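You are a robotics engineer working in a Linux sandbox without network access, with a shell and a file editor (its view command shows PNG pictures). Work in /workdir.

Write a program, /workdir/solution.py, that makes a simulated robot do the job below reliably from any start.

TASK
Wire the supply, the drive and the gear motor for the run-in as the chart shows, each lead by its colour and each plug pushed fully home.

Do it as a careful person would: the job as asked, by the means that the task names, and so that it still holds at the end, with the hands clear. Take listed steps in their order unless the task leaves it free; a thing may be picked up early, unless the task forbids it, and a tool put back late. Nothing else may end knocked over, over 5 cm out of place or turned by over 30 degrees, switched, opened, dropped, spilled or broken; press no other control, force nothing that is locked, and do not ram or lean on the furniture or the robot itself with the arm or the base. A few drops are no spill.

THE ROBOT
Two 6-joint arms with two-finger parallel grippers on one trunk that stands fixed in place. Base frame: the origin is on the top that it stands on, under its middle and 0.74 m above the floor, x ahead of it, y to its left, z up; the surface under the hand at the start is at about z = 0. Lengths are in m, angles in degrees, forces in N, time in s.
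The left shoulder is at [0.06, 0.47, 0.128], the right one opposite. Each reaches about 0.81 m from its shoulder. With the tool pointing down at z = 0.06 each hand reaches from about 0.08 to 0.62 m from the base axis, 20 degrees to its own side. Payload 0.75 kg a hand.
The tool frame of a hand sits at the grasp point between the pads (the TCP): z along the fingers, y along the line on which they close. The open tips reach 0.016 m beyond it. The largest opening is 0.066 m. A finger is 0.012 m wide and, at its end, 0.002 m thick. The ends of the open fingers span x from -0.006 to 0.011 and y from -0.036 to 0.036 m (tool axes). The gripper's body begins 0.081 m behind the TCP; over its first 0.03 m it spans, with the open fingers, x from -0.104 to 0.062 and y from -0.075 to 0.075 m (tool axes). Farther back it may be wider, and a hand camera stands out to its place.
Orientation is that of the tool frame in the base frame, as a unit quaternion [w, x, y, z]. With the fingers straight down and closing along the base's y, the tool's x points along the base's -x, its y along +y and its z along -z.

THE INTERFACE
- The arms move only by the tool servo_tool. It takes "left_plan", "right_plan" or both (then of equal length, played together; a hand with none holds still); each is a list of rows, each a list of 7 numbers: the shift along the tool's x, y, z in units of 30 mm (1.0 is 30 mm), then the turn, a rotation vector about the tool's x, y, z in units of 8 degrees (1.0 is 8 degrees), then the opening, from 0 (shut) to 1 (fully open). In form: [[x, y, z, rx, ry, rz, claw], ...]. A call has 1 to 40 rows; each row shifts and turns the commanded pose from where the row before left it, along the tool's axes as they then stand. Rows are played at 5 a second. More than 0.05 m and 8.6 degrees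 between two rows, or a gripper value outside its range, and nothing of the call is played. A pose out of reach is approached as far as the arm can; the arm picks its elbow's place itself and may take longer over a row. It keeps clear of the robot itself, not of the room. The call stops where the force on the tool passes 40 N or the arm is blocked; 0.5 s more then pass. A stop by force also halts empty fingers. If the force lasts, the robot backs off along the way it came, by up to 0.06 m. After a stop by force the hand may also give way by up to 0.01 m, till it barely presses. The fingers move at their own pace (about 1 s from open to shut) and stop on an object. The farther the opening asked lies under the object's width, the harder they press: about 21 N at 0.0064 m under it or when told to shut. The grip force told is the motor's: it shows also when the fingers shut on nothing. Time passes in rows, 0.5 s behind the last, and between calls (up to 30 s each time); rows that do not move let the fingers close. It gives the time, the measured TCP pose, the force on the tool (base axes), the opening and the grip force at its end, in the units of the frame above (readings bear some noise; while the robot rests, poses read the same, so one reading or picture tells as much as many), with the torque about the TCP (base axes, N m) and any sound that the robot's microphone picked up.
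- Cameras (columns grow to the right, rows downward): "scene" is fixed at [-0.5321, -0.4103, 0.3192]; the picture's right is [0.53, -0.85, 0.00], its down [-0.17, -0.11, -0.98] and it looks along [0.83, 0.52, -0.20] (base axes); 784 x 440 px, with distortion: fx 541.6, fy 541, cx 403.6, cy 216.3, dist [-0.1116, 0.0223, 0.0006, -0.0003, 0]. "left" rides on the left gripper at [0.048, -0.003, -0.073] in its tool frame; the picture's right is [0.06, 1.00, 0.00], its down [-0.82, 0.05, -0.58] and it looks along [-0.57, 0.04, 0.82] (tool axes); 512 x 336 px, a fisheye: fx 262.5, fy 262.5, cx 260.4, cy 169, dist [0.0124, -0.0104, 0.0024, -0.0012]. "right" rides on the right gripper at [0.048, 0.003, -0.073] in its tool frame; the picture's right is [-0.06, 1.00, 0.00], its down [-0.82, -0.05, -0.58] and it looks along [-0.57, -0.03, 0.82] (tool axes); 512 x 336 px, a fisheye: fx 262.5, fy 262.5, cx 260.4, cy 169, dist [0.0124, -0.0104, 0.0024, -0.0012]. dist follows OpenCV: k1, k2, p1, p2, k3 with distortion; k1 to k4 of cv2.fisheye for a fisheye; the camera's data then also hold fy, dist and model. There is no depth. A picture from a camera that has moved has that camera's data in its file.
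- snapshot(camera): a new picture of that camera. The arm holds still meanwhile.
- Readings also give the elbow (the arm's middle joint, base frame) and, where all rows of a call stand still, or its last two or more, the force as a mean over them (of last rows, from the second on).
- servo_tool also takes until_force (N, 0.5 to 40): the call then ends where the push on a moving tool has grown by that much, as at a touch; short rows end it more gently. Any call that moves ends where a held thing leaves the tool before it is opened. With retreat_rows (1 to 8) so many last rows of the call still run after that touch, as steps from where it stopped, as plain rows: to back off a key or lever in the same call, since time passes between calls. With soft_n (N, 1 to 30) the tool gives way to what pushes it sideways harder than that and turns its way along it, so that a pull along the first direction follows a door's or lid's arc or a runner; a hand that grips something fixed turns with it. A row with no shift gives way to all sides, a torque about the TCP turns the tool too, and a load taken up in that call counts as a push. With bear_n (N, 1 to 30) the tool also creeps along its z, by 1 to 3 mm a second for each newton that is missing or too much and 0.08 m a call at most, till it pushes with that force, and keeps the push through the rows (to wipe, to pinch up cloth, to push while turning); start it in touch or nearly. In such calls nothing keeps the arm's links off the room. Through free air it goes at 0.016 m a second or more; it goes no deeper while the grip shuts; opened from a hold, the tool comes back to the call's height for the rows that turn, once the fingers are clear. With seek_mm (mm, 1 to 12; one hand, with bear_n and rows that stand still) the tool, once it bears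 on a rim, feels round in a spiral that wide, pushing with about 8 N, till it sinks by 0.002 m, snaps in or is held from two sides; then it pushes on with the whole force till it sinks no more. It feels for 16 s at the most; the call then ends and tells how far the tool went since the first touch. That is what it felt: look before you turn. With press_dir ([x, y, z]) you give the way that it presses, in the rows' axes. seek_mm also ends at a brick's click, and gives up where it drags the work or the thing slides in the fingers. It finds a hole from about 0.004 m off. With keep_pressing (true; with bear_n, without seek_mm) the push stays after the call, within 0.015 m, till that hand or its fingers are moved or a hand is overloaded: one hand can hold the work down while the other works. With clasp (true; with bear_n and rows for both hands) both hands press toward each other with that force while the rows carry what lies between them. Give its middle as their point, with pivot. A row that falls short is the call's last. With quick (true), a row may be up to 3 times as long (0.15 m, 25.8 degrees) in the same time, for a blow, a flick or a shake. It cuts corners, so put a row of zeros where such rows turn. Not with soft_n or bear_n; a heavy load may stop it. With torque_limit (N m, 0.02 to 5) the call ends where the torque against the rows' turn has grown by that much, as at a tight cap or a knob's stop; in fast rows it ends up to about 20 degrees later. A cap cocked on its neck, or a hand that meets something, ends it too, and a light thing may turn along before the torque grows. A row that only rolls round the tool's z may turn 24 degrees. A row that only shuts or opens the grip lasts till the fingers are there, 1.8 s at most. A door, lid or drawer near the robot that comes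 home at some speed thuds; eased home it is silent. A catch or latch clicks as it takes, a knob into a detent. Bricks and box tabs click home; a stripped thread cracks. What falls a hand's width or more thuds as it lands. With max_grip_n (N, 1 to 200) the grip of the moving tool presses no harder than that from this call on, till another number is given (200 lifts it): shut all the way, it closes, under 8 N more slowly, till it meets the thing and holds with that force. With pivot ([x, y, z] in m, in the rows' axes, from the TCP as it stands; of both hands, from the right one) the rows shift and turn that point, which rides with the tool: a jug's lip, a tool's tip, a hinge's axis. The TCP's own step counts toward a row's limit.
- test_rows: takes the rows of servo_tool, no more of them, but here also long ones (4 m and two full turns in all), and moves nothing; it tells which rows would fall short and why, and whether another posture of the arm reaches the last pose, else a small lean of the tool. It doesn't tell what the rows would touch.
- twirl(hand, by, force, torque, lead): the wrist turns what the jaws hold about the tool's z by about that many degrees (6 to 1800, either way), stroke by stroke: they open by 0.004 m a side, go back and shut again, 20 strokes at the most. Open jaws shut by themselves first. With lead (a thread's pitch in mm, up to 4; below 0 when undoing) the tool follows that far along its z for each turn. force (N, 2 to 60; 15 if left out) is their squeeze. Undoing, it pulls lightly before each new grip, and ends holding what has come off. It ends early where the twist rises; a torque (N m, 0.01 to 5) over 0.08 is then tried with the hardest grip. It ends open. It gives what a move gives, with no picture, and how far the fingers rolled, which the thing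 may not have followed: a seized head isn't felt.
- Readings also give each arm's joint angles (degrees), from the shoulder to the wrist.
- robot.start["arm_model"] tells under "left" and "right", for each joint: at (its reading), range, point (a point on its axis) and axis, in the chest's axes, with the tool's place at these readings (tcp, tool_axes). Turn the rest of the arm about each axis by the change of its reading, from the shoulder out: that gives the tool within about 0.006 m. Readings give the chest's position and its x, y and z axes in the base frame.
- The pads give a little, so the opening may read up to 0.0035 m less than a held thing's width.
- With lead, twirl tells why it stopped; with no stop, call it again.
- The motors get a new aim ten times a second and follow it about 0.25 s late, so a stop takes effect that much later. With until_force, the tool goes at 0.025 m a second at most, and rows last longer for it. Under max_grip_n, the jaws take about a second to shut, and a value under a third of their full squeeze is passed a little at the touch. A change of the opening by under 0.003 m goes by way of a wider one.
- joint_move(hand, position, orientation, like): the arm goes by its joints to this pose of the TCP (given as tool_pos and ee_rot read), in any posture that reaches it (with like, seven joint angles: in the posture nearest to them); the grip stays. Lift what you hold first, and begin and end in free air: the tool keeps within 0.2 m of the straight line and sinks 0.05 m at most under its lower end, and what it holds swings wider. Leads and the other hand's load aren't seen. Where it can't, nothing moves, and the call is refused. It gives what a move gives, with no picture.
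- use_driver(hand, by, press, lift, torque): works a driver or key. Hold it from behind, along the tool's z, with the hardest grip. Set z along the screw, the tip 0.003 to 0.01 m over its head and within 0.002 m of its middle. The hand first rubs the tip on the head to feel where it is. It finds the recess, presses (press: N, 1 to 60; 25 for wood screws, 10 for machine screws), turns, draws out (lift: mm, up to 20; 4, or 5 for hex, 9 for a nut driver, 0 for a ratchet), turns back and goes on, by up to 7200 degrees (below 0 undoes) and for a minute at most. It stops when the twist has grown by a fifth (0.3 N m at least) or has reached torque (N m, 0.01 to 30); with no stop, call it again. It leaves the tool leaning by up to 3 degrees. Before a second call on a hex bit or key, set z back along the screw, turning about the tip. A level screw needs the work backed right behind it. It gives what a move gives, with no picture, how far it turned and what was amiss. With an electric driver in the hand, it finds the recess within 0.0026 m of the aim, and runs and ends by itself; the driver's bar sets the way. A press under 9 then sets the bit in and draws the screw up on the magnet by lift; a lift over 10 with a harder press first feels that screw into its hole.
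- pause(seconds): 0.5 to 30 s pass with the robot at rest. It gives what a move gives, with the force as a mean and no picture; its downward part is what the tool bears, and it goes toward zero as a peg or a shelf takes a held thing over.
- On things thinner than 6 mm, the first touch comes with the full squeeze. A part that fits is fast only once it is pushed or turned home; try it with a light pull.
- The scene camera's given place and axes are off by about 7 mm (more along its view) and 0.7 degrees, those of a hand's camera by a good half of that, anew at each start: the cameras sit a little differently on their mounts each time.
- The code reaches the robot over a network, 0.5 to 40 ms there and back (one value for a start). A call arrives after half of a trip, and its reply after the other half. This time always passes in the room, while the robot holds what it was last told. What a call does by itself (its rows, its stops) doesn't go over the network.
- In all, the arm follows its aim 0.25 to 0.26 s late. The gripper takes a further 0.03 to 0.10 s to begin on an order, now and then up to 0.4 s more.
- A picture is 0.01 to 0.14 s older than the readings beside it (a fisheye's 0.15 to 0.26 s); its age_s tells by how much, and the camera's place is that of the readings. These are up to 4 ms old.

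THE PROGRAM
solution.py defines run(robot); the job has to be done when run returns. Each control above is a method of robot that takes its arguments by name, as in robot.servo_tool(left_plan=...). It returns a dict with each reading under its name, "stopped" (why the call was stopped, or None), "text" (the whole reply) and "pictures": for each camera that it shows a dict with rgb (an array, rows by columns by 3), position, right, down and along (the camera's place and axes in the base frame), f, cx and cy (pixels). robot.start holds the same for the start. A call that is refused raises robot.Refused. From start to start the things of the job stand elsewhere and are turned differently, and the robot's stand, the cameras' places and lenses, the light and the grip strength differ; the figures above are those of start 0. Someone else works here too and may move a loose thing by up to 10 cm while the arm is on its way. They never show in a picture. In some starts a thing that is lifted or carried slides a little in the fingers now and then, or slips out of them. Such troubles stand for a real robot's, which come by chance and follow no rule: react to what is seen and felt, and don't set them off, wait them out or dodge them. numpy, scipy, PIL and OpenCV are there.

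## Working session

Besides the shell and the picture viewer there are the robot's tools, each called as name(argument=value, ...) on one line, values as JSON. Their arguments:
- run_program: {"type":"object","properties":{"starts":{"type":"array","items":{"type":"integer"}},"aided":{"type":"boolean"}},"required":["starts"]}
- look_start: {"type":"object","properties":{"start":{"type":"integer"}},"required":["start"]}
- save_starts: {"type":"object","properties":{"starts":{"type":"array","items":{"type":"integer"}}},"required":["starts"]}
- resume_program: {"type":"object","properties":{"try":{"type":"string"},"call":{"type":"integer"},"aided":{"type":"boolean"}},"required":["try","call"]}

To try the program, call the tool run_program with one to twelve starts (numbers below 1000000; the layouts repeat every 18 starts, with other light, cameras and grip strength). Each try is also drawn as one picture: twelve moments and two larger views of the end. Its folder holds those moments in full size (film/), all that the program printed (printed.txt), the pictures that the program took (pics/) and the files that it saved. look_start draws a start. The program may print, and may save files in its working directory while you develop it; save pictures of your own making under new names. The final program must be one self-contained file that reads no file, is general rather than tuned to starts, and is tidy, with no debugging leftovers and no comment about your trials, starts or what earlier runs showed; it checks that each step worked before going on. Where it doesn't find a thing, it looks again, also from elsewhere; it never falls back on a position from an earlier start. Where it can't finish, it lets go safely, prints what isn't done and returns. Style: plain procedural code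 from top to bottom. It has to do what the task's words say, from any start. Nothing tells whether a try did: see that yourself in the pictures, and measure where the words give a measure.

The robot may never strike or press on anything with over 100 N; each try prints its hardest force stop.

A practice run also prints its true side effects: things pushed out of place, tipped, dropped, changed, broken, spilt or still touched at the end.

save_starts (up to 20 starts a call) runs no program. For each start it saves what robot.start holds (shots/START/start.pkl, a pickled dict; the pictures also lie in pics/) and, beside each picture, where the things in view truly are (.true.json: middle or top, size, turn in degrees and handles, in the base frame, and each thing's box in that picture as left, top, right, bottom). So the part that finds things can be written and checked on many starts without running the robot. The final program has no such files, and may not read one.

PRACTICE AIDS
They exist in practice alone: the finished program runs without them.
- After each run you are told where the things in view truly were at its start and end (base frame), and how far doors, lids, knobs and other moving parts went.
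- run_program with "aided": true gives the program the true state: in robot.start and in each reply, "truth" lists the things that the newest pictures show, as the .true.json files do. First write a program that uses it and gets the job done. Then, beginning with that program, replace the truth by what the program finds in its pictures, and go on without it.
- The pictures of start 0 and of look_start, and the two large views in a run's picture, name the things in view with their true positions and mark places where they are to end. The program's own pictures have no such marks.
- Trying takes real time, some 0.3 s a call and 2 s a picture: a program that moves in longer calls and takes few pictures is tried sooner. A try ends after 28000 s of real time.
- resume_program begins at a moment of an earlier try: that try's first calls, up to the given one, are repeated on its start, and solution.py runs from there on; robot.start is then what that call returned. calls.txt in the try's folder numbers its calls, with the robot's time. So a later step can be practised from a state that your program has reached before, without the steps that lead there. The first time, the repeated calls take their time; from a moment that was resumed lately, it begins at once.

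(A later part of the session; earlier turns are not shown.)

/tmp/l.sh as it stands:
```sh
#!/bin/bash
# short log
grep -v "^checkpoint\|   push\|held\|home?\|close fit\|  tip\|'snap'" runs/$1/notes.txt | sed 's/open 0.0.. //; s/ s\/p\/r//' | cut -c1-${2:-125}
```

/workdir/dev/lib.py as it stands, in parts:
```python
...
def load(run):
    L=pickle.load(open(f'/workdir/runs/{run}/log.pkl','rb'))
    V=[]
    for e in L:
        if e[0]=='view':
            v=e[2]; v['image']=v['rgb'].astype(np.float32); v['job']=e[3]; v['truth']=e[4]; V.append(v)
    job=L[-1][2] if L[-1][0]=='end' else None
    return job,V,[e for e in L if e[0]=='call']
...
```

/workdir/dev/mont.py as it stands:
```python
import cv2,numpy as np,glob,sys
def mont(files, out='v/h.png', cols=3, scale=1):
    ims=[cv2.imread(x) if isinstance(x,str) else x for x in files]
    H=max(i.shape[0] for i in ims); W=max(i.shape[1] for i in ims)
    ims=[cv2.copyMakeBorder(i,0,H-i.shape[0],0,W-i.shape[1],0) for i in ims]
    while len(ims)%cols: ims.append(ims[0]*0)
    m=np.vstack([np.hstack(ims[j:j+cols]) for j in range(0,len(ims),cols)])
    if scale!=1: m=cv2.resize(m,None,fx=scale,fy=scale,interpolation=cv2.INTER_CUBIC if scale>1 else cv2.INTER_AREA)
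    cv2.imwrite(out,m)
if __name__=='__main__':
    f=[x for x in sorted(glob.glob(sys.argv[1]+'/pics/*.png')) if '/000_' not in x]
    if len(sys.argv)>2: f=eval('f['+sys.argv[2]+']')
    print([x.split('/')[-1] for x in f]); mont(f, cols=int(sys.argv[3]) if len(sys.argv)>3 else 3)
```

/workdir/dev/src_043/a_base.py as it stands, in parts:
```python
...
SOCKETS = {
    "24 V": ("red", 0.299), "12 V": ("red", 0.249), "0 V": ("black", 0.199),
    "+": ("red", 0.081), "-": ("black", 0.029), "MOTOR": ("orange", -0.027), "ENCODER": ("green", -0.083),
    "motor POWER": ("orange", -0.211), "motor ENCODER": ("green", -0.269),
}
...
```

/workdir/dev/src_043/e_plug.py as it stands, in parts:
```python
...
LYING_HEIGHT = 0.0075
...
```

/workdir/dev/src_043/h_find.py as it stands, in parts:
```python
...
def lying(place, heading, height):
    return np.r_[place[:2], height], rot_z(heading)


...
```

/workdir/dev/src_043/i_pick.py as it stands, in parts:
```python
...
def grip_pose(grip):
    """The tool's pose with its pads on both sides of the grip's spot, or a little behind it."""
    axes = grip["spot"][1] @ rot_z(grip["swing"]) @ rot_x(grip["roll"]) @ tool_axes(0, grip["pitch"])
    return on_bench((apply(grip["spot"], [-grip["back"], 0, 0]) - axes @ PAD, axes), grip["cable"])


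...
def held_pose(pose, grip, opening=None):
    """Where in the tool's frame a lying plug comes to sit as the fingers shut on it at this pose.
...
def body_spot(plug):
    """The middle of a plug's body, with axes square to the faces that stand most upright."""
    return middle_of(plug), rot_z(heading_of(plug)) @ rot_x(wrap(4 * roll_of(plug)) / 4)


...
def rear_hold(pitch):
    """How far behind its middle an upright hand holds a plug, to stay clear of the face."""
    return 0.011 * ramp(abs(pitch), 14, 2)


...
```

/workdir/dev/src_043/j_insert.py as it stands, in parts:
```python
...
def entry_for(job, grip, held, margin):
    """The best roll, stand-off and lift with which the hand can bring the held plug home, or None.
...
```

run_program(starts=[29,47,23,41,27,31,35,36])

```text
start 29: the program ran to its end; ended at 1485 s after 789 calls; force stops 0; side effects: none; picture: runs/043_start29/film.png
truly, at the start (base frame, m): red lead middle [0.579, -0.059, 0.003]; red plug middle [0.546, -0.236, 0.008], turned 169.0 degrees; red plug middle [0.615, 0.117, 0.008], turned -11.0 degrees; black lead middle [0.456, 0.03, 0.003]; black plug middle [0.467, -0.149, 0.008], turned -177.0 degrees; black plug middle [0.446, 0.21, 0.008], turned 3.0 degrees; orange lead middle [0.526, 0.01, 0.003]; orange plug middle [0.506, -0.166, 0.008], turned 172.0 degrees; orange plug middle [0.551, 0.186, 0.008], turned -9.0 degrees; green lead middle [0.534, 0.117, 0.005]; green plug middle [0.593, -0.05, 0.008], turned -164.0 degrees; green plug middle [0.482, 0.286, 0.008], turned 15.0 degrees; wiring chart middle [0.165, -0.08, 0.142], turned 87.0 degrees
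truly, at the end (base frame, m): red lead middle [0.479, -0.159, 0.045]; red plug middle [0.428, -0.29, 0.048], turned 91.0 degrees; red plug middle [0.428, -0.072, 0.048], turned -91.0 degrees; black lead middle [0.513, -0.119, 0.031]; black plug middle [0.429, -0.19, 0.048], turned 89.0 degrees; black plug middle [0.429, -0.02, 0.048], turned 89.0 degrees; orange lead middle [0.512, 0.132, 0.022]; orange plug middle [0.43, 0.036, 0.048], turned 91.0 degrees; orange plug middle [0.431, 0.22, 0.048], turned 90.0 degrees; green lead middle [0.495, 0.391, 0.003]; green plug middle [0.576, 0.234, 0.008], turned -155.0 degrees; green plug middle [0.441, 0.555, 0.008], turned 7.0 degrees
Not done: the green lead is not plugged into ENCODER.
Not done: the green lead is not plugged into motor ENCODER.
cpu 141 s, robot time 1484.6, calls 789

start 47: the program ran to its end; ended at 1415 s after 800 calls; force stops 1, the hardest at 40 N; side effects: ri orange lead b is still touched; ri orange lead is still touched; picture: runs/043_start47/film.png
truly, at the start (base frame, m): red lead middle [0.579, -0.059, 0.003]; red plug middle [0.546, -0.236, 0.008], turned 169.0 degrees; red plug middle [0.615, 0.117, 0.008], turned -11.0 degrees; black lead middle [0.456, 0.03, 0.003]; black plug middle [0.467, -0.149, 0.008], turned -177.0 degrees; black plug middle [0.446, 0.21, 0.008], turned 3.0 degrees; orange lead middle [0.526, 0.01, 0.003]; orange plug middle [0.506, -0.166, 0.008], turned 172.0 degrees; orange plug middle [0.551, 0.186, 0.008], turned -9.0 degrees; green lead middle [0.534, 0.117, 0.005]; green plug middle [0.593, -0.05, 0.008], turned -164.0 degrees; green plug middle [0.482, 0.286, 0.008], turned 15.0 degrees; wiring chart middle [0.165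, -0.08, 0.142], turned 87.0 degrees
truly, at the end (base frame, m): red lead middle [0.566, -0.384, 0.003]; red plug middle [0.509, -0.523, 0.008], turned 132.0 degrees; red plug middle [0.511, -0.222, 0.008], turned 25.0 degrees; black lead middle [0.517, -0.113, 0.03]; black plug middle [0.429, -0.19, 0.048], turned 90.0 degrees; black plug middle [0.428, -0.02, 0.048], turned 89.0 degrees; orange lead middle [0.451, 0.099, 0.055]; orange plug middle [0.431, 0.219, 0.048], turned 87.0 degrees; orange plug middle [0.437, 0.036, 0.048], turned 91.0 degrees; green lead middle [0.495, 0.406, 0.003]; green plug middle [0.555, 0.256, 0.008], turned 177.0 degrees; green plug middle [0.439, 0.556, 0.008], turned 3.0 degrees; wiring chart middle [0.165, -0.08, 0.142], turned 87.0 degrees
n.py", line 2187, in run
    _run(Proxy(robot))
    ~~~~^^^^^^^^^^^^^^
  File "solution.py", line 2104, in run
    wire_up(job)
    ~~~~~~~^^^^^
  File "solution.py", line 2092, in wire_up
    if grip is None or not work_on(job, grip):
                           ~~~~~~~^^^^^^^^^^^
  File "solution.py", line 2016, in work_on
    elif (len(open_sockets(job, colour)) == 1 or pull_through(job, grip, held, end)) and plug_in(job, grip, held):
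                                                                                         ~~~~~~~^^^^^^^^^^^^^^^^^
  File "solution.py", line 1920, in plug_in
    depth, snapped = push_home(job, hand, pose, tip)
                     ~~~~~~~~~^^^^^^^^^^^^^^^^^^^^^^
  File "solution.py", line 1841, in push_home
    free = slide(job, hand, moved(pose, lean + [command, aside, 0]), learn=0.0)
  File "solution.py", line 871, in slide
    return path is not None and follow(job, hand, path, opening, rest, learn)
                                ~~~~~~^^^^^^^^^^^^^^^^^^^^^^^^^^^^^^^^^^^^^^^
  File "solution.py", line 389, in follow
    free = send(job, hand, aims[:-1] + [aims[-1] + [0, 0, 0, 0, 0, ROLL_BACK], aims[-1]], opening, rest)
  File "solution.py", line 367, in send
    reply = job["robot"].servo_tool(**{hand + "_plan": np.array(rows[first:first + 40]).tolist()})
  File "solution.py", line 2134, in call
    if s.n > CAP: raise RuntimeError('dev cap on calls')
                  ^^^^^^^^^^^^^^^^^^^^^^^^^^^^^^^^^^^^^^
RuntimeError: dev cap on calls

cpu 70 s, robot time 1415.4, calls 800

start 23: the program ran to its end; ended at 583 s after 335 calls; force stops 0; side effects: none; picture: runs/043_start23/film.png
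truly, at the start (base frame, m): red lead middle [0.144, 0.083, 0.004]; red plug middle [0.14, 0.257, 0.008], turned -7.0 degrees; red plug middle [0.101, -0.078, 0.008], turned 148.0 degrees; black lead middle [0.188, -0.071, 0.003]; black plug middle [0.183, 0.108, 0.008], turned 2.0 degrees; black plug middle [0.194, -0.251, 0.008], turned -178.0 degrees; orange lead middle [0.147, -0.022, 0.007]; orange plug middle [0.209, 0.134, 0.011], turned -39.0 degrees; orange plug middle [0.133, -0.197, 0.008], turned 179.0 degrees; green lead middle [0.052, -0.025, 0.003]; green plug middle [0.042, 0.154, 0.008], turned 3.0 degrees; green plug middle [0.062, -0.205, 0.008], turned -177.0 degrees; wiring chart middle [0.44, -0.035, 0.142], turned -104.0 degrees
truly, at the end (base frame, m): red lead middle [0.142, 0.133, 0.033]; red plug middle [0.222, 0.24, 0.048], turned -90.0 degrees; red plug middle [0.222, 0.022, 0.048], turned -90.0 degrees; black lead middle [0.139, 0.049, 0.027]; black plug middle [0.222, 0.14, 0.048], turned -90.0 degrees; black plug middle [0.222, -0.03, 0.048], turned -89.0 degrees; orange lead middle [0.138, -0.18, 0.032]; orange plug middle [0.22, -0.086, 0.048], turned 89.0 degrees; orange plug middle [0.22, -0.27, 0.048], turned 92.0 degrees; green lead middle [0.135, -0.228, 0.032]; green plug middle [0.222, -0.142, 0.048], turned -90.0 degrees; green plug middle [0.221, -0.328, 0.048], turned -90.0 degrees
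cpu 30 s, robot time 582.6, calls 335

start 41: the program ran to its end; ended at 577 s after 338 calls; force stops 0; side effects: none; picture: runs/043_start41/film.png
truly, at the start (base frame, m): red lead middle [0.144, 0.083, 0.004]; red plug middle [0.14, 0.257, 0.008], turned -7.0 degrees; red plug middle [0.101, -0.078, 0.008], turned 148.0 degrees; black lead middle [0.188, -0.071, 0.003]; black plug middle [0.183, 0.108, 0.008], turned 2.0 degrees; black plug middle [0.194, -0.251, 0.008], turned -178.0 degrees; orange lead middle [0.147, -0.022, 0.007]; orange plug middle [0.209, 0.134, 0.011], turned -39.0 degrees; orange plug middle [0.133, -0.197, 0.008], turned 179.0 degrees; green lead middle [0.052, -0.025, 0.003]; green plug middle [0.042, 0.154, 0.008], turned 3.0 degrees; green plug middle [0.062, -0.205, 0.008], turned -177.0 degrees; wiring chart middle [0.44, -0.035, 0.142], turned -104.0 degrees
truly, at the end (base frame, m): red lead middle [0.146, 0.125, 0.028]; red plug middle [0.222, 0.022, 0.048], turned -90.0 degrees; black lead middle [0.14, 0.076, 0.03]; black plug middle [0.222, 0.14, 0.048], turned -90.0 degrees; black plug middle [0.222, -0.03, 0.048], turned -90.0 degrees; orange lead middle [0.136, -0.172, 0.029]; orange plug middle [0.22, -0.086, 0.048], turned -90.0 degrees; orange plug middle [0.22, -0.27, 0.048], turned -91.0 degrees; green lead middle [0.138, -0.229, 0.023]; green plug middle [0.221, -0.142, 0.048], turned -90.0 degrees; green plug middle [0.222, -0.328, 0.048], turned -90.0 degrees
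cpu 27 s, robot time 576.8, calls 338

start 27: the program ran to its end; ended at 515 s after 306 calls; force stops 0; side effects: none; picture: runs/043_start27/film.png
truly, at the start (base frame, m): red lead middle [0.041, -0.063, 0.005]; red plug middle [0.108, 0.104, 0.008], turned -23.0 degrees; red plug middle [0.021, -0.24, 0.008], turned -173.0 degrees; black lead middle [0.139, -0.017, 0.004]; black plug middle [0.175, 0.159, 0.008], turned -11.0 degrees; black plug middle [0.092, -0.19, 0.008], turned 162.0 degrees; orange lead middle [0.131, -0.155, 0.004]; orange plug middle [0.212, -0.011, 0.008], turned -52.0 degrees; orange plug middle [0.1, -0.328, 0.008], turned 173.0 degrees; green lead middle [0.063, -0.063, 0.003]; green plug middle [0.057, 0.115, 0.008], turned -1.0 degrees; green plug middle [0.065, -0.24, 0.008], turned 177.0 degrees; wiring chart middle [0.478, -0.042, 0.142], turned -91.0 degrees
truly, at the end (base frame, m): red lead middle [0.146, 0.131, 0.027]; red plug middle [0.222, 0.24, 0.048], turned -89.0 degrees; red plug middle [0.222, 0.022, 0.048], turned -90.0 degrees; black lead middle [0.145, 0.081, 0.028]; black plug middle [0.222, 0.14, 0.048], turned -90.0 degrees; black plug middle [0.222, -0.03, 0.048], turned -90.0 degrees; orange lead middle [0.134, -0.17, 0.031]; orange plug middle [0.219, -0.086, 0.049], turned -89.0 degrees; orange plug middle [0.22, -0.27, 0.048], turned -91.0 degrees; green lead middle [0.135, -0.228, 0.03]; green plug middle [0.221, -0.142, 0.048], turned -90.0 degrees; green plug middle [0.221, -0.328, 0.048], turned -90.0 degrees
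cpu 23 s, robot time 515.1, calls 306

start 31: the program ran to its end; ended at 598 s after 337 calls; force stops 0; side effects: none; picture: runs/043_start31/film.png
truly, at the start (base frame, m): red lead middle [0.111, 0.007, 0.003]; red plug middle [0.103, 0.187, 0.008], turned 3.0 degrees; red plug middle [0.122, -0.173, 0.008], turned -177.0 degrees; black lead middle [0.194, -0.067, 0.003]; black plug middle [0.18, 0.113, 0.008], turned 4.0 degrees; black plug middle [0.207, -0.246, 0.008], turned -176.0 degrees; orange lead middle [0.132, -0.068, 0.003]; orange plug middle [0.125, 0.109, 0.008], turned 2.0 degrees; orange plug middle [0.138, -0.246, 0.008], turned -178.0 degrees; green lead middle [0.047, -0.008, 0.003]; green plug middle [0.026, 0.17, 0.008], turned 7.0 degrees; green plug middle [0.068, -0.186, 0.008], turned -173.0 degrees; wiring chart middle [0.512, -0.003, 0.142], turned -84.0 degrees
truly, at the end (base frame, m): red lead middle [0.142, 0.132, 0.03]; red plug middle [0.222, 0.24, 0.048], turned -90.0 degrees; red plug middle [0.222, 0.022, 0.048], turned -90.0 degrees; black lead middle [0.143, 0.079, 0.035]; black plug middle [0.222, 0.14, 0.048], turned -90.0 degrees; black plug middle [0.222, -0.03, 0.048], turned -90.0 degrees; orange lead middle [0.133, -0.175, 0.036]; orange plug middle [0.22, -0.086, 0.048], turned 153.0 degrees; orange plug middle [0.219, -0.27, 0.049], turned -92.0 degrees; green lead middle [0.164, -0.245, 0.023]; green plug middle [0.221, -0.142, 0.048], turned -90.0 degrees; green plug middle [0.221, -0.328, 0.048], turned -89.0 degrees
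cpu 32 s, robot time 598.3, calls 337

start 35: the program ran to its end; ended at 560 s after 344 calls; force stops 0; side effects: none; picture: runs/043_start35/film.png
truly, at the start (base frame, m): red lead middle [0.051, 0.037, 0.003]; red plug middle [0.114, 0.206, 0.008], turned -20.0 degrees; red plug middle [-0.01, -0.132, 0.008], turned 160.0 degrees; black lead middle [0.202, 0.019, 0.003]; black plug middle [0.199, 0.196, 0.008], turned -3.0 degrees; black plug middle [0.164, -0.144, 0.008], turned 146.0 degrees; orange lead middle [0.198, -0.106, 0.004]; orange plug middle [0.221, 0.071, 0.008], turned -7.0 degrees; orange plug middle [0.18, -0.283, 0.008], turned 177.0 degrees; green lead middle [0.054, -0.114, 0.003]; green plug middle [0.067, 0.065, 0.008], turned -3.0 degrees; green plug middle [0.041, -0.293, 0.008], turned 177.0 degrees; wiring chart middle [0.529, -0.001, 0.142], turned -74.0 degrees
truly, at the end (base frame, m): red lead middle [0.141, 0.187, 0.034]; red plug middle [0.222, 0.29, 0.048], turned -90.0 degrees; red plug middle [0.222, 0.072, 0.048], turned -90.0 degrees; black lead middle [0.152, 0.112, 0.02]; black plug middle [0.222, 0.19, 0.048], turned -90.0 degrees; black plug middle [0.222, 0.02, 0.048], turned -90.0 degrees; orange lead middle [0.139, -0.12, 0.024]; orange plug middle [0.22, -0.036, 0.048], turned -90.0 degrees; orange plug middle [0.22, -0.22, 0.048], turned -90.0 degrees; green lead middle [0.134, -0.178, 0.034]; green plug middle [0.221, -0.092, 0.049], turned -90.0 degrees; green plug middle [0.221, -0.278, 0.048], turned -90.0 degrees
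cpu 28 s, robot time 559.8, calls 344

start 36: the program ran to its end; ended at 592 s after 347 calls; force stops 0; side effects: none; picture: runs/043_start36/film.png
truly, at the start (base frame, m): red lead middle [0.143, 0.141, 0.003]; red plug middle [0.181, 0.318, 0.008], turned -11.0 degrees; red plug middle [0.112, -0.037, 0.008], turned 176.0 degrees; black lead middle [0.174, 0.03, 0.003]; black plug middle [0.19, 0.207, 0.008], turned -12.0 degrees; black plug middle [0.183, -0.149, 0.008], turned -175.0 degrees; orange lead middle [0.082, -0.028, 0.007]; orange plug middle [0.082, 0.145, 0.008], turned -176.0 degrees; orange plug middle [0.027, -0.196, 0.008], turned 172.0 degrees; green lead middle [0.073, -0.065, 0.003]; green plug middle [0.046, 0.112, 0.008], turned 8.0 degrees; green plug middle [0.097, -0.241, 0.008], turned -178.0 degrees; wiring chart middle [0.516, -0.015, 0.142], turned -109.0 degrees
truly, at the end (base frame, m): red lead middle [0.144, 0.179, 0.027]; red plug middle [0.222, 0.29, 0.048], turned -89.0 degrees; red plug middle [0.222, 0.072, 0.048], turned -90.0 degrees; black lead middle [0.142, 0.129, 0.03]; black plug middle [0.222, 0.19, 0.048], turned -90.0 degrees; black plug middle [0.222, 0.02, 0.048], turned -90.0 degrees; orange lead middle [0.136, -0.122, 0.025]; orange plug middle [0.22, -0.036, 0.048], turned -92.0 degrees; orange plug middle [0.22, -0.22, 0.047], turned -90.0 degrees; green lead middle [0.135, -0.178, 0.031]; green plug middle [0.221, -0.092, 0.048], turned -90.0 degrees; green plug middle [0.221, -0.278, 0.048], turned -90.0 degrees
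cpu 33 s, robot time 591.6, calls 347
```

```bash
cd /workdir; grep "home?" runs/043_start41/notes.txt | tail -8 | cut -c1-100; /tmp/l.sh 043_start29 130 | grep -v "survey" | head -150
```

```text
[322]    home? - 1.0 1.0 [ 0.3 -0.   0.1] [-0.1 -0.5 -0.1]
[324]    home? 24 V 0.95 1.0 [ 0.2 -0.1  0.1] [ 0.  -0.2  0.4]
[326]    home? 0 V 0.92 1.0 [ 0.3 -0.1  0.1] [ 0.  -0.4 -0.5]
[328]    home? + 1.0 1.0 [ 0.1 -0.1  0.1] [-0.1 -0.3  0. ]
[330]    home? - 0.98 1.0 [ 0.4 -0.1  0.1] [-0.1 -0.4 -0.2]
[332]    home? MOTOR 1.0 1.0 [0.7 0.1 0.1] [ 0.3 -0.1  0.5]
[335]    home? motor POWER 1.0 1.0 [ 0.1 -0.2  0.1] [-0.3 -0.2 -0.9]
[337]    home? motor ENCODER 0.95 1.0 [ 0.1 -0.5  0.1] [ 0.4 -0.3 -1.5]
[0] bench [   0.4089    0.0112 -179.3609] chart 24 V
[42] learnt [True, True] [25, 28]
[42] == LEAD green 0 [0, 0, 0, 0] {'red': 8.1, 'black': 3.5, 'orange': 3.7, 'green': 1.2}
[42] GRIP left green None body [-0.067 -0.276] -76 0 10 10 cost 1.4
[50] shut 0.0 0.0149 [ 0.  -0.1 -0.2]
[51] lay down at [-0.0313 -0.5421  0.0197] [-61.7538   9.8466  10.1511] towing
[62] == LEAD black 0 [0, 0, 0, 1] {'red': 9.4, 'black': 3.5, 'orange': 4.7, 'green': 10.8}
[62] GRIP right black None body [-0.052  0.156] 93 0 10 -10 cost 1.2
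[70] shut 0.0 0.0142 [-0.5  1.1  2.5]
[71] lay down at [-0.0622  0.4511  0.0197] [ 91.7538   9.8466 -10.1511] towing
[80] == LEAD orange 0 [0, 1, 0, 1] {'red': 9.5, 'black': 6.8, 'orange': 4.4, 'green': 10.8}
[80] GRIP left orange None body [-0.12  -0.179] -88 -38 10 -10 cost 5.7
[88] shut 0.0 0.0139 [-0.4 -0.1  0.7]
[89] lay down at [-0.067  -0.4843  0.0197] [-88.2462   9.8466 -10.1511] towing
[100] == LEAD orange 0 [0, 1, 1, 1] {'red': 8.8, 'black': 6.9, 'orange': 3.5, 'green': 10.4}
[104] GRIP left orange MOTOR body [-0.059 -0.188] 71 0 1 -5 cost 3.4
[111] shut 0.0 0.0138 [-0.4 -0.4  0.1]
[196] lay down at [-0.1049 -0.3066  0.0181] [60.0872  0.9962 -5.0008] 
[221] == LEAD orange 0 [0, 1, 2, 1] {'red': 8.9, 'black': 6.9, 'orange': 4.2, 'green': 9.0}
[221] GRIP left orange MOTOR body [-0.125 -0.308] 95 0 5 0 cost 3.8
   !! call 228 None [('heard', 'thud')]
[228] shut 0.0 0.0 [-4.5 -0.9  4.8]
[233] == LEAD orange 0 [0, 1, 3, 1] {'red': 8.7, 'black': 6.9, 'orange': 5.0, 'green': 9.1}
[233] GRIP left orange None body [-0.144 -0.312] -100 180 10 0 cost 1.1
[240] shut 0.0 0.0142 [-0.1  0.2 -0.9]
[241] lay down at [-0.1211 -0.3     0.0184] [180.  10.   0.] 
[250] == LEAD orange 0 [0, 1, 4, 1] {'red': 8.8, 'black': 6.9, 'orange': 5.6, 'green': 11.0}
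[254] GRIP left orange MOTOR body [-0.088 -0.291] 27 0 5 0 cost 3.1
[256] not there [([-0.119, -0.285], 1, 0, 0.86)]
[260] == LEAD orange 0 [0, 1, 5, 1] {'red': 8.8, 'black': 6.9, 'orange': 6.3, 'green': 11.0}
[264] GRIP left orange MOTOR body [-0.119 -0.286] 6 0 5 0 cost 3.7
[271] shut 0.0 0.014 [-0.5 -4.9  1. ]
[386] lay down at [-0.0862 -0.3     0.0179] [0. 5. 0.] 
[393] == LEAD black 0 [0, 1, 6, 1] {'red': 8.7, 'black': 6.9, 'orange': 7.2, 'green': 11.9}
[393] GRIP right red None body [-0.137  0.09 ] 94 180 10 -10 cost 2.2
[401] shut 0.0 0.0145 [ 0.  -0.2 -0.4]
[402] lay down at [-0.0878  0.5389  0.0197] [-88.2462   9.8466 -10.1511] towing
[412] == LEAD black 0 [1, 1, 6, 1] {'red': 10.1, 'black': 5.3, 'orange': 7.0, 'green': 8.4}
[412] GRIP right black - body [-0.055  0.154] -103 0 19 18 cost 4.1
[419] shut 0.0 0.0146 [-0.  -0.3  0.2]
[420] pull [-0.0543  0.1547] to [-0.07   0.029  0.09 ] -78 end [-0.0643  0.4554] -> [-0.0684  0.3678] 85
[447] == LEAD black 1 [1, 0, 5, 1] {'red': 9.7, 'black': -2.1, 'orange': 6.0, 'green': 8.4}
[451] GRIP right black 0 V body [-0.055  0.321] 79 0 14 -11 cost 3.0
[459] shut 0.0 0.0152 [ 0.1 -0.5 -1. ]
[482] == LEAD orange 2 [1, 0, 5, 1] {'red': 9.7, 'orange': 6.0, 'green': 8.4}
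[482] GRIP left orange motor POWER body [-0.083 -0.307] 16 0 19 0 cost 0.3
[485] not there [([-0.088, -0.306], -17, 0, 1.0), ([-0.084, -0.151], -69, 0, 0.7)]
[485] == LEAD orange 2 [1, 0, 6, 1] {'red': 9.7, 'orange': 6.9, 'green': 8.4}
[485] GRIP left orange motor POWER body [-0.088 -0.306] -17 8 14 0 cost 1.8
[492] shut 0.0 0.014 [-0.2  0.6 -0.4]
[493] pull [-0.0875 -0.3061] to [-0.07  -0.231  0.09 ] 0 end [-0.0836 -0.1509] -> [-0.0836 -0.1509] 43
[514] == LEAD orange 3 [1, 0, 0, 1] {'red': 9.7, 'orange': -3.1, 'green': 8.0}
[516] GRIP left orange None body [-0.085 -0.149] -60 180 10 0 cost 1.5
[523] shut 0.0 0.0144 [-0.  -0.3 -1.1]
[524] lay down at [-0.1011 -0.3     0.0184] [180.  10.   0.] 
[529] == LEAD orange 3 [1, 0, 1, 1] {'red': 10.6, 'orange': -3.1, 'green': 8.5}
[531] GRIP left orange MOTOR body [-0.1   -0.297] 10 0 5 0 cost 3.7
[538] shut 0.0 0.0146 [ 0.2  0.5 -0.6]
[604] == LEAD green 4 [1, 0, 0, 1] {'red': 10.3, 'green': 8.0}
[608] no grip for green
[612] == LEAD green 4 [1, 0, 0, 3] {'red': 10.3, 'green': 9.4}
[616] no grip for green
[620] == LEAD red 4 [1, 0, 0, 5] {'red': 10.3, 'green': 10.8}
[625] GRIP right red None cable [-0.074  0.168] 0 180 0 0 cost 5.9
[631] shut 0.0 0.0026 [0.2 1.  0.2]
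[632] lay down at [-0.1115  0.2131  0.0157] [-68.9908   0.       0.    ] 
[641] == LEAD green 4 [2, 0, 0, 5] {'red': 11.3, 'green': 10.8}
[646] no grip for green
[650] == LEAD green 4 [2, 0, 0, 7] {'red': 12.4, 'green': 12.2}
[654] no grip for green
[658] == LEAD red 4 [2, 0, 0, 9] {'red': 12.4, 'green': 13.6}
[663] GRIP right red None cable [-0.094  0.222] 0 180 0 0 cost 5.0
[665] not there [([-0.105, 0.162], -68, 0, 0.65), ([-0.039, 0.398], 101, 0, 0.62)]
[665] == LEAD red 4 [3, 0, 0, 9] {'red': 13.1, 'green': 13.6}
[665] GRIP right red None cable [-0.118  0.222] 140 180 0 0 cost 3.1
[667] not there [([-0.104, 0.163], -74, 0, 0.8), ([-0.039, 0.398], 101, 0, 0.62)]
[667] == LEAD red 4 [4, 0, 0, 9] {'red': 12.3, 'green': 13.6}
[667] GRIP right red None body [-0.104  0.163] -74 0 10 0 cost 5.9
[669] not there [([-0.107, 0.16], -57, 0, 0.72), ([-0.039, 0.398], 101, 0, 0.62)]
[669] == LEAD red 4 [5, 0, 0, 9] {'red': 12.5, 'green': 13.6}
[669] GRIP right red 24 V body [-0.039  0.398] 101 0 14 -5 cost 0.4
[676] shut 0.0 0.0141 [ 0.7  0.5 -1.5]
[677] pull [-0.0388  0.3986] to [-0.1    0.459  0.265] 78 end [-0.1069  0.16  ] -> [-0.1114  0.2511] -85
[701] == LEAD red 5 [0, 0, 0, 5] {'red': -3.4, 'green': 10.8}
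[703] GRIP right red + body [-0.127  0.299] -18 0 19 0 cost 1.5
[710] shut 0.0 0.0141 [ 0.2  0.3 -1.3]
[736] == LEAD green 6 [0, 0, 0, 5] {'green': 10.8}
[741] no grip for green
[745] == LEAD green 6 [0, 0, 0, 7] {'green': 12.2}
[749] no grip for green
[753] == LEAD green 6 [0, 0, 0, 9] {'green': 13.6}
[757] no grip for green
[761] == LEAD green 6 [0, 0, 0, 11] {'green': 15.0}
[765] no grip for green
[769] == LEAD green 6 [0, 0, 0, 13] {'green': 16.4}
[773] no grip for green
```

View /workdir/runs/043_start29/film.png

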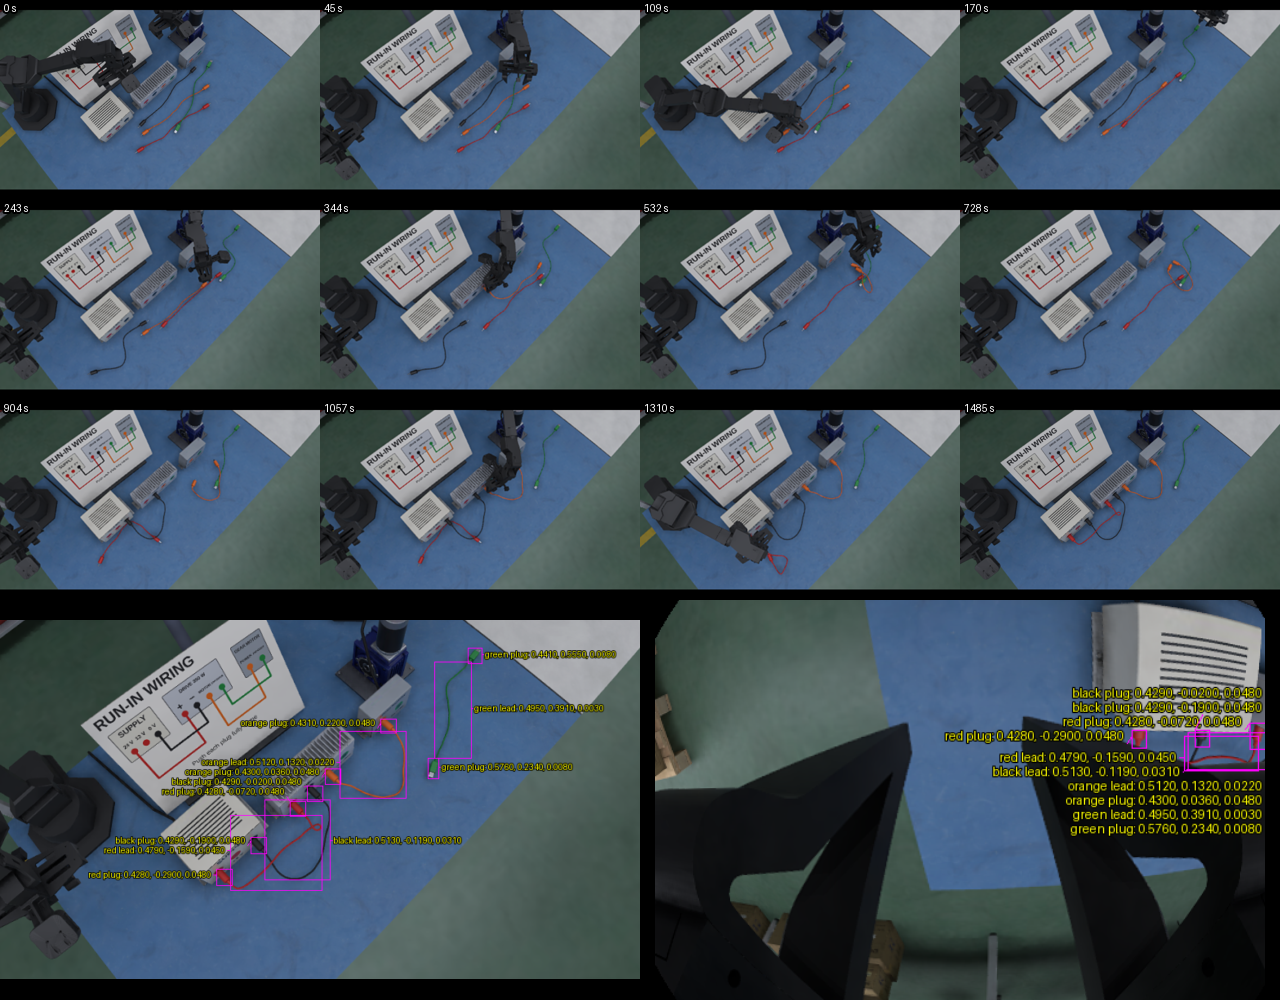

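```bash
cd /workdir; awk -F'[][]' '($2>=111 && $2<=150) || ($2>=538 && $2<=604) || /!!/' runs/043_start29/notes.txt | cut -c1-110 | head -130
```

```text
[111] shut 0.0 0.0138 [-0.4 -0.4  0.1]
[115]    held 0.93 [ 23.4   0.4 -10.9] [0.6 0.9 0. ]
[115]    tip [-28.6   0.5   1.8] off [-0.1 -0.1 -0.2]
[122]    push 1 [ 0.   0.2 -0.4] [10.4 -9.7 -3. ] [0. 0. 0.]
[123]    push 5 [ 1.8  0.1 -0. ] [10.9 -9.2 -4.6] [0. 0. 0.]
[124]    push 8 [ 3.1 -0.1  0.3] [ 15.1 -11.8  -2.5] [0. 0. 0.]
[125]    push 12 [ 3.3 -0.   0.3] [ 9.7 -4.5 -5.3] [ 0.   0.6 -0.2]
[126]    push 15 [ 3.2 -0.2  0.4] [15.4 -5.5 -2.9] [ 0.   1.1 -0.5]
[127]    push 19 [ 3.7  1.  -0.6] [7.6 3.  2.9] [ 0.   1.8 -1.1]
[128]    push 22 [ 4.2  0.9 -0.8] [20.  -6.4 -2.9] [ 0.   1.9 -1. ]
[129]    push 26 [ 4.1  0.7 -0.8] [21.6 -5.2 -7.8] [ 0.   2.2 -0.9]
[130]    push 29 [ 4.2  0.5 -1. ] [23.7 -3.8 -6.9] [ 0.   2.3 -1. ]
[131]    push 33 [ 4.1  0.4 -1. ] [28.1 -7.6 -8.8] [ 0.   2.4 -1.3]
[132]    held 0.82 [ 23.3   0.4 -10.8] [0.6 0.8 0. ]
[132]    held 0.8 [23.1  0.3 -9.8] [ 0.3 -3.3  0. ]
[132]    held 0.79 [22.8  0.2 -7.8] [-0.  -9.7  0. ]
[132]    held 0.8 [22.7  0.3 -8.8] [ 0.3 -4.3 -0. ]
[132]    held 0.85 [22.2  0.1 -5.9] [ -0.5 -17.6   0.4]
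[132]    tip [ 4.1  0.7 -0.8] off [-0.3 -0.5 -0.2]
[134]    held 0.95 [ 23.    0.1 -10.7] [ 0.   0.7 -0. ]
[134]    tip [-28.   -0.2  -0.9] off [-0.4 -0.  -0.2]
[141]    push 2 [ 0.7  0.1 -0.8] [ 4.5 -4.8 -5.2] [0. 0. 0.]
[142]    push 5 [ 1.9 -0.2 -0.2] [ 14.5 -10.6  -3. ] [0. 0. 0.]
[143]    held 0.82 [22.3  0.3 -8.9] [0.7 0.7 0. ]
[143]    held 0.82 [22.3  0.2 -7.2] [ 0.3 -8.3 -0. ]
[143]    held 0.87 [22.2  0.2 -6.1] [ -0.  -14.5  -0. ]
[143]    tip [ 1.  -0.8  1.3] off [-0.2 -0.1  0. ]
[145]    held 0.9 [21.8  0.2 -9.4] [ 0.2  0.8 -0. ]
[145]    tip [-28.2  -0.4  -0.3] off [-0.4  1.   0.2]
[150]    push 1 [-0.8 -1.1  1. ] [10.8 -7.4 -1.1] [0. 0. 0.]
   !! call 228 None [('heard', 'thud')]
   !! call 441 None [('heard', 'snap')]
   !! call 474 None [('heard', 'snap')]
   !! call 506 None [('heard', 'snap')]
[538] shut 0.0 0.0146 [ 0.2  0.5 -0.6]
[542]    held 0.87 [ 19.7  -0.2 -11.3] [-0.7  5.  -0.1]
[542]    tip [-17.4  -1.3  -0.8] off [-0.3 -0.2  0. ]
[549]    push 1 [ 0.1 -0.2 -0.3] [11.1 -8.7 -1.9] [0. 0. 0.]
[550]    push 4 [ 1.8 -0.2 -0.2] [11.3 -9.6 -4.2] [0. 0. 0.]
[551]    push 8 [ 3.4 -0.7 -0. ] [14.1 -9.1 -3. ] [0. 0. 0.]
[552]    push 11 [ 3.4 -0.6 -0. ] [12.1 -5.8 -3.5] [ 0.   0.6 -0.1]
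[553]    push 15 [ 3.4 -0.6  0. ] [16.  -5.  -1.4] [ 0.   1.3 -0.3]
[554]    push 18 [ 4.   0.1 -0.5] [8.2 3.1 3.4] [ 0.   2.2 -0.6]
[555]    push 22 [ 4.3  0.2 -0.7] [17.3 -3.6 -1.8] [ 0.   2.7 -0.5]
[556]    push 25 [ 4.6  0.3 -0.7] [19.2 -3.7 -3.7] [ 0.   3.2 -0.4]
[557]    push 29 [ 4.6  0.2 -0.7] [19.9 -1.9 -8.8] [ 0.   3.6 -0.4]
[558]    push 32 [ 4.4  0.  -0.7] [18.5  4.7  6.7] [ 0.   3.9 -0.8]
[559]    push 36 [ 4.3  0.1 -0.9] [25.3  3.6 10.9] [ 0.   4.1 -1.4]
[560]    push 39 [ 4.   0.  -0.9] [25.5  4.7  9.6] [ 0.   4.3 -1.9]
[561]    held 0.8 [ 19.5   0.2 -11.1] [-0.1  4.9 -0. ]
[561]    held 0.78 [19.6  0.1 -9.5] [-0.3 -1.4 -0.1]
[561]    held 0.74 [19.1  0.1 -8.4] [-0.2 -0.9 -0.1]
[561]    held 0.71 [18.8  0.1 -8.6] [0.1 2.9 0.1]
[561]    held 0.74 [19.1  0.1 -7.3] [-0.5 -7.3 -0.1]
[561]    tip [ 3.9  0.4 -0.2] off [-0.5 -0.4 -0.2]
[563]    held 0.89 [ 19.8  -0.1 -10.3] [-0.4  4.6 -0. ]
[563]    tip [-16.5  -0.3  -0.7] off [-0.1 -0.  -0.2]
[568]    push 2 [-0.1 -1.   0.3] [11.6 -9.  -1.8] [0. 0. 0.]
[569]    push 5 [ 0.  -1.5  0.6] [ 14.3 -10.1  -2. ] [0. 0. 0.]
[570]    push 9 [ 0.2 -2.6  1.3] [ 19.  -11.   -3.3] [0. 0. 0.]
[571]    push 12 [ 0.3 -3.3  2.5] [ 18.2 -11.7  -3.3] [0. 0. 0.]
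[572]    push 16 [ 0.1 -4.   2.9] [ 20.6 -11.3  -3. ] [0. 0. 0.]
[573]    push 19 [ 0.5 -5.8  5.1] [ 20.8 -10.2  -2.7] [0. 0. 0.]
[574]    held 0.68 [ 18.9   0.6 -10.4] [0.9 4.5 0.1]
[574]    held 0.76 [19.1  0.5 -9.3] [ 0.6 -0.7 -0. ]
[574]    held 0.67 [19.1  0.4 -7.4] [ 0.3 -6.5 -0.1]
[574]    held 0.74 [ 19.1   0.7 -10.9] [1.1 3.2 0.3]
[574]    held 0.71 [19.2  0.5 -8.3] [ 0.2 -8.2 -0.2]
[574]    tip [-0.3 -5.   5.3] off [-0.2 -0.2  0. ]
[576]    held 0.84 [ 18.3   0.3 -11.1] [0.5 4.7 0. ]
[576]    held 0.95 [ 18.2   0.3 -11.8] [0.6 9.6 0. ]
[576]    tip [-19.5   1.5  -1.7] off [-0.2  0.1 -0.1]
[580]    push 0 [-0.7 -0.3  0.5] [ 5.1 -4.6 -4.3] [0. 0. 0.]
[581]    push 4 [ 0.8 -0.6  0.4] [10.5 -8.2 -4.5] [0. 0. 0.]
[582]    push 7 [ 2.3 -0.3  0.3] [ 16.  -11.7  -3.2] [0. 0. 0.]
[583]    held 0.66 [17.4  0.3 -9.2] [0.8 9.6 0.1]
[583]    held 0.67 [17.8  0.3 -8.1] [0.5 4.3 0. ]
[583]    held 0.65 [17.5  0.4 -6.7] [0.7 2.  0. ]
[583]    held 0.57 [17.1  0.2 -7.8] [0.7 8.6 0. ]
[583]    held 0.6 [17.8  0.4 -5.6] [ 0.4 -5.6  0. ]
[583]    tip [ 1.1 -1.4  2.6] off [-0.2 -0.  -0.1]
[585]    held 0.79 [ 17.1  -0.1 -10. ] [ 0.1  9.9 -0.1]
[585]    held 0.87 [ 16.7  -0.  -10.7] [ 0.4 14.9 -0. ]
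[585]    tip [-18.2   0.1  -1.2] off [-0.6  0.1 -0. ]
[589]    push 1 [-0.8 -1.1  0.1] [ 12.1 -10.3  -1.5] [0. 0. 0.]
[590]    push 4 [ 0.2 -1.1 -0. ] [ 14.4 -10.3  -3. ] [0. 0. 0.]
[591]    push 8 [ 1.7 -1.2 -0.1] [ 15.5 -11.3  -4.5] [0. 0. 0.]
[592]    push 11 [ 2.3 -1.8  0.2] [ 16.6 -11.5  -4.4] [0. 0. 0.]
   !! call 593 None [('heard', 'snap')]
[593]    push 15 [ 5.7 -1.9  0.4] [ 17.  -12.4  -5.2] [0. 0. 0.]
[594]    push 17 [ 5.8 -1.8  0.4] [-2.3  9.5  1.2] [0. 0. 0.]
[595]    push 19 [ 5.9 -1.7  0.2] [5.7 4.4 4.6] [0. 0. 0.]
[596]    push 21 [ 6.5 -1.8  0.2] [17.2 -5.4 -0.7] [0. 0. 0.]
[597]    push 23 [ 6.8 -1.3  0.1] [7.8 4.3 4.9] [0. 0. 0.]
[598]    push 25 [ 7.1 -1.3 -0. ] [18.6 -6.4 -5.3] [0. 0. 0.]
[599]    push 27 [ 7.  -1.1 -0.1] [12.2  3.   5.9] [0. 0. 0.]
[604]    home? MOTOR 0.96 1.0 [-0.1 -0.2  0.1] [ 0.9 -0.3  0.6]
[604] == LEAD green 4 [1, 0, 0, 1] {'red': 10.3, 'green': 8.0}
   !! call 691 None [('heard', 'snap')]
   !! call 730 None [('heard', 'snap')]
```

```bash
cd /workdir; export OMP_NUM_THREADS=1; cat > /tmp/g1.py <<'E'
import sys; sys.path.insert(0,'/workdir/dev')
from lib import *
for run in ('043_start29','043_start47','037_start11'):
    fs=sorted(glob.glob('runs/%s/check*.pkl'%run),key=lambda f:int(f.split('check')[1][:-4]))
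    job=pickle.load(open(fs[-1],'rb')); print(run,job['bench'],job['left']['errors'][:6],job['left']['errors'][12:17],job['plugged'])
    for name,colour,hand in (('ENCODER','green','left'),('ENCODER','green','right'),('motor ENCODER','green','left'),('MOTOR','orange','left'),('MOTOR','orange','right'),('-','black','right'),('-','black','left')):
      for plugged in ([],[n for n in SOCKETS if SOCKETS[n][0]!=colour and n!='12 V']):
        job['plugged']=plugged; out=[]
        for pitch in (30,25,19,14,9,5,1):
            plug=lying(np.zeros(2),0,LYING_HEIGHT)
            grip = {"hand": hand, "colour": colour, "socket": name, "plug": plug, "spot": body_spot(plug), "cable": False,"swing": 0, "pitch": pitch, "roll": 0, "back": rear_hold(pitch), "wound": 0, "most turn": np.inf}
            held=held_pose(grip_pose(grip),grip); e=entry_for(job,grip,held,0.003); out.append(None if e is None else (e[0],int(e[1]*1000)))
        print('  ',name,hand,len(plugged),out)
E
timeout 300 python3 /tmp/g1.py
```

```text
043_start29 [   0.413    0.002 -180.828] [-0.301 -0.143 -0.041  3.375 -1.242 -2.649] [ 0.     0.    -0.    -0.084  0.098] ['-', '0 V', 'motor POWER', 'MOTOR', '24 V', '+']
   ENCODER left 0 [None, None, None, None, None, None, (0, 12)]
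   ENCODER left 6 [None, None, None, None, None, None, (0, 12)]
   ENCODER right 0 [None, None, None, None, None, None, None]
   ENCODER right 6 [None, None, None, None, None, None, None]
   motor ENCODER left 0 [None, (0, 28), (0, 28), (0, 28), (0, 28), None, None]
   motor ENCODER left 6 [None, (0, 28), (0, 28), (0, 28), (0, 28), None, None]
   MOTOR left 0 [None, None, None, None, None, (30, 18), (30, 28)]
   MOTOR left 6 [None, None, None, None, None, (20, 18), (20, 28)]
   MOTOR right 0 [None, (-48, 18), (-40, 18), (-40, 28), (-40, 28), (-40, 28), (-30, 28)]
   MOTOR right 6 [None, None, None, None, None, None, (-20, 12)]
   - right 0 [(-40, 18), (-40, 28), (-40, 28), (-30, 28), (-30, 28), (-30, 28), (-30, 28)]
   - right 6 [None, None, (-20, 12), (-20, 18), (-20, 28), (-20, 28), (-20, 28)]
   - left 0 [None, None, None, None, None, None, None]
   - left 6 [None, None, None, None, None, None, None]
043_start47 [   0.413    0.002 -180.855] [-0.303  0.026 -0.223  3.273 -1.138 -2.806] [ 0.     0.    -0.    -0.182  0.091] ['-', '0 V', 'motor POWER']
   ENCODER left 0 [None, None, None, None, None, None, (0, 12)]
   ENCODER left 6 [None, None, None, None, None, None, (0, 12)]
   ENCODER right 0 [None, None, None, None, None, None, None]
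   ENCODER right 6 [None, None, None, None, None, None, None]
   motor ENCODER left 0 [None, (0, 28), (0, 28), (0, 28), (0, 28), None, None]
   motor ENCODER left 6 [None, (0, 28), (0, 28), (0, 28), (0, 28), None, None]
   MOTOR left 0 [None, None, None, None, None, (30, 18), (30, 28)]
   MOTOR left 6 [None, None, None, None, None, (20, 18), (20, 28)]
   MOTOR right 0 [None, None, None, None, None, None, None]
   MOTOR right 6 [None, None, None, None, None, None, None]
   - right 0 [None, None, None, None, None, None, None]
   - right 6 [None, None, None, None, None, None, None]
   - left 0 [None, None, None, None, None, None, None]
   - left 6 [None, None, None, None, None, None, None]
037_start11 [   0.413    0.002 -180.822] [-0.304  0.002  0.147  3.215 -1.431 -2.796] [ 0.     0.     0.001 -0.201  0.107] ['-', '0 V', 'MOTOR', 'motor POWER', '+', '24 V']
   ENCODER left 0 [None, None, None, None, None, None, (0, 12)]
   ENCODER left 6 [None, None, None, None, None, None, (0, 12)]
   ENCODER right 0 [None, None, None, None, None, None, None]
   ENCODER right 6 [None, None, None, None, None, None, None]
   motor ENCODER left 0 [None, (0, 28), (0, 28), (0, 28), (0, 28), None, None]
   motor ENCODER left 6 [None, (0, 28), (0, 28), (0, 28), (0, 28), None, None]
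   MOTOR left 0 [None, None, None, None, None, (30, 18), (30, 28)]
   MOTOR left 6 [None, None, None, None, None, (20, 18), (20, 28)]
   MOTOR right 0 [None, (-48, 18), (-40, 18), (-40, 28), (-40, 28), (-40, 28), (-30, 28)]
   MOTOR right 6 [None, None, None, None, None, None, (-20, 12)]
   - right 0 [(-40, 18), (-40, 28), (-40, 28), (-30, 28), (-30, 28), (-30, 28), (-30, 28)]
   - right 6 [None, None, (-20, 12), (-20, 18), (-20, 28), (-20, 28), (-20, 28)]
   - left 0 [None, None, None, None, None, (40, 12), None]
   - left 6 [None, None, None, None, None, None, None]
```

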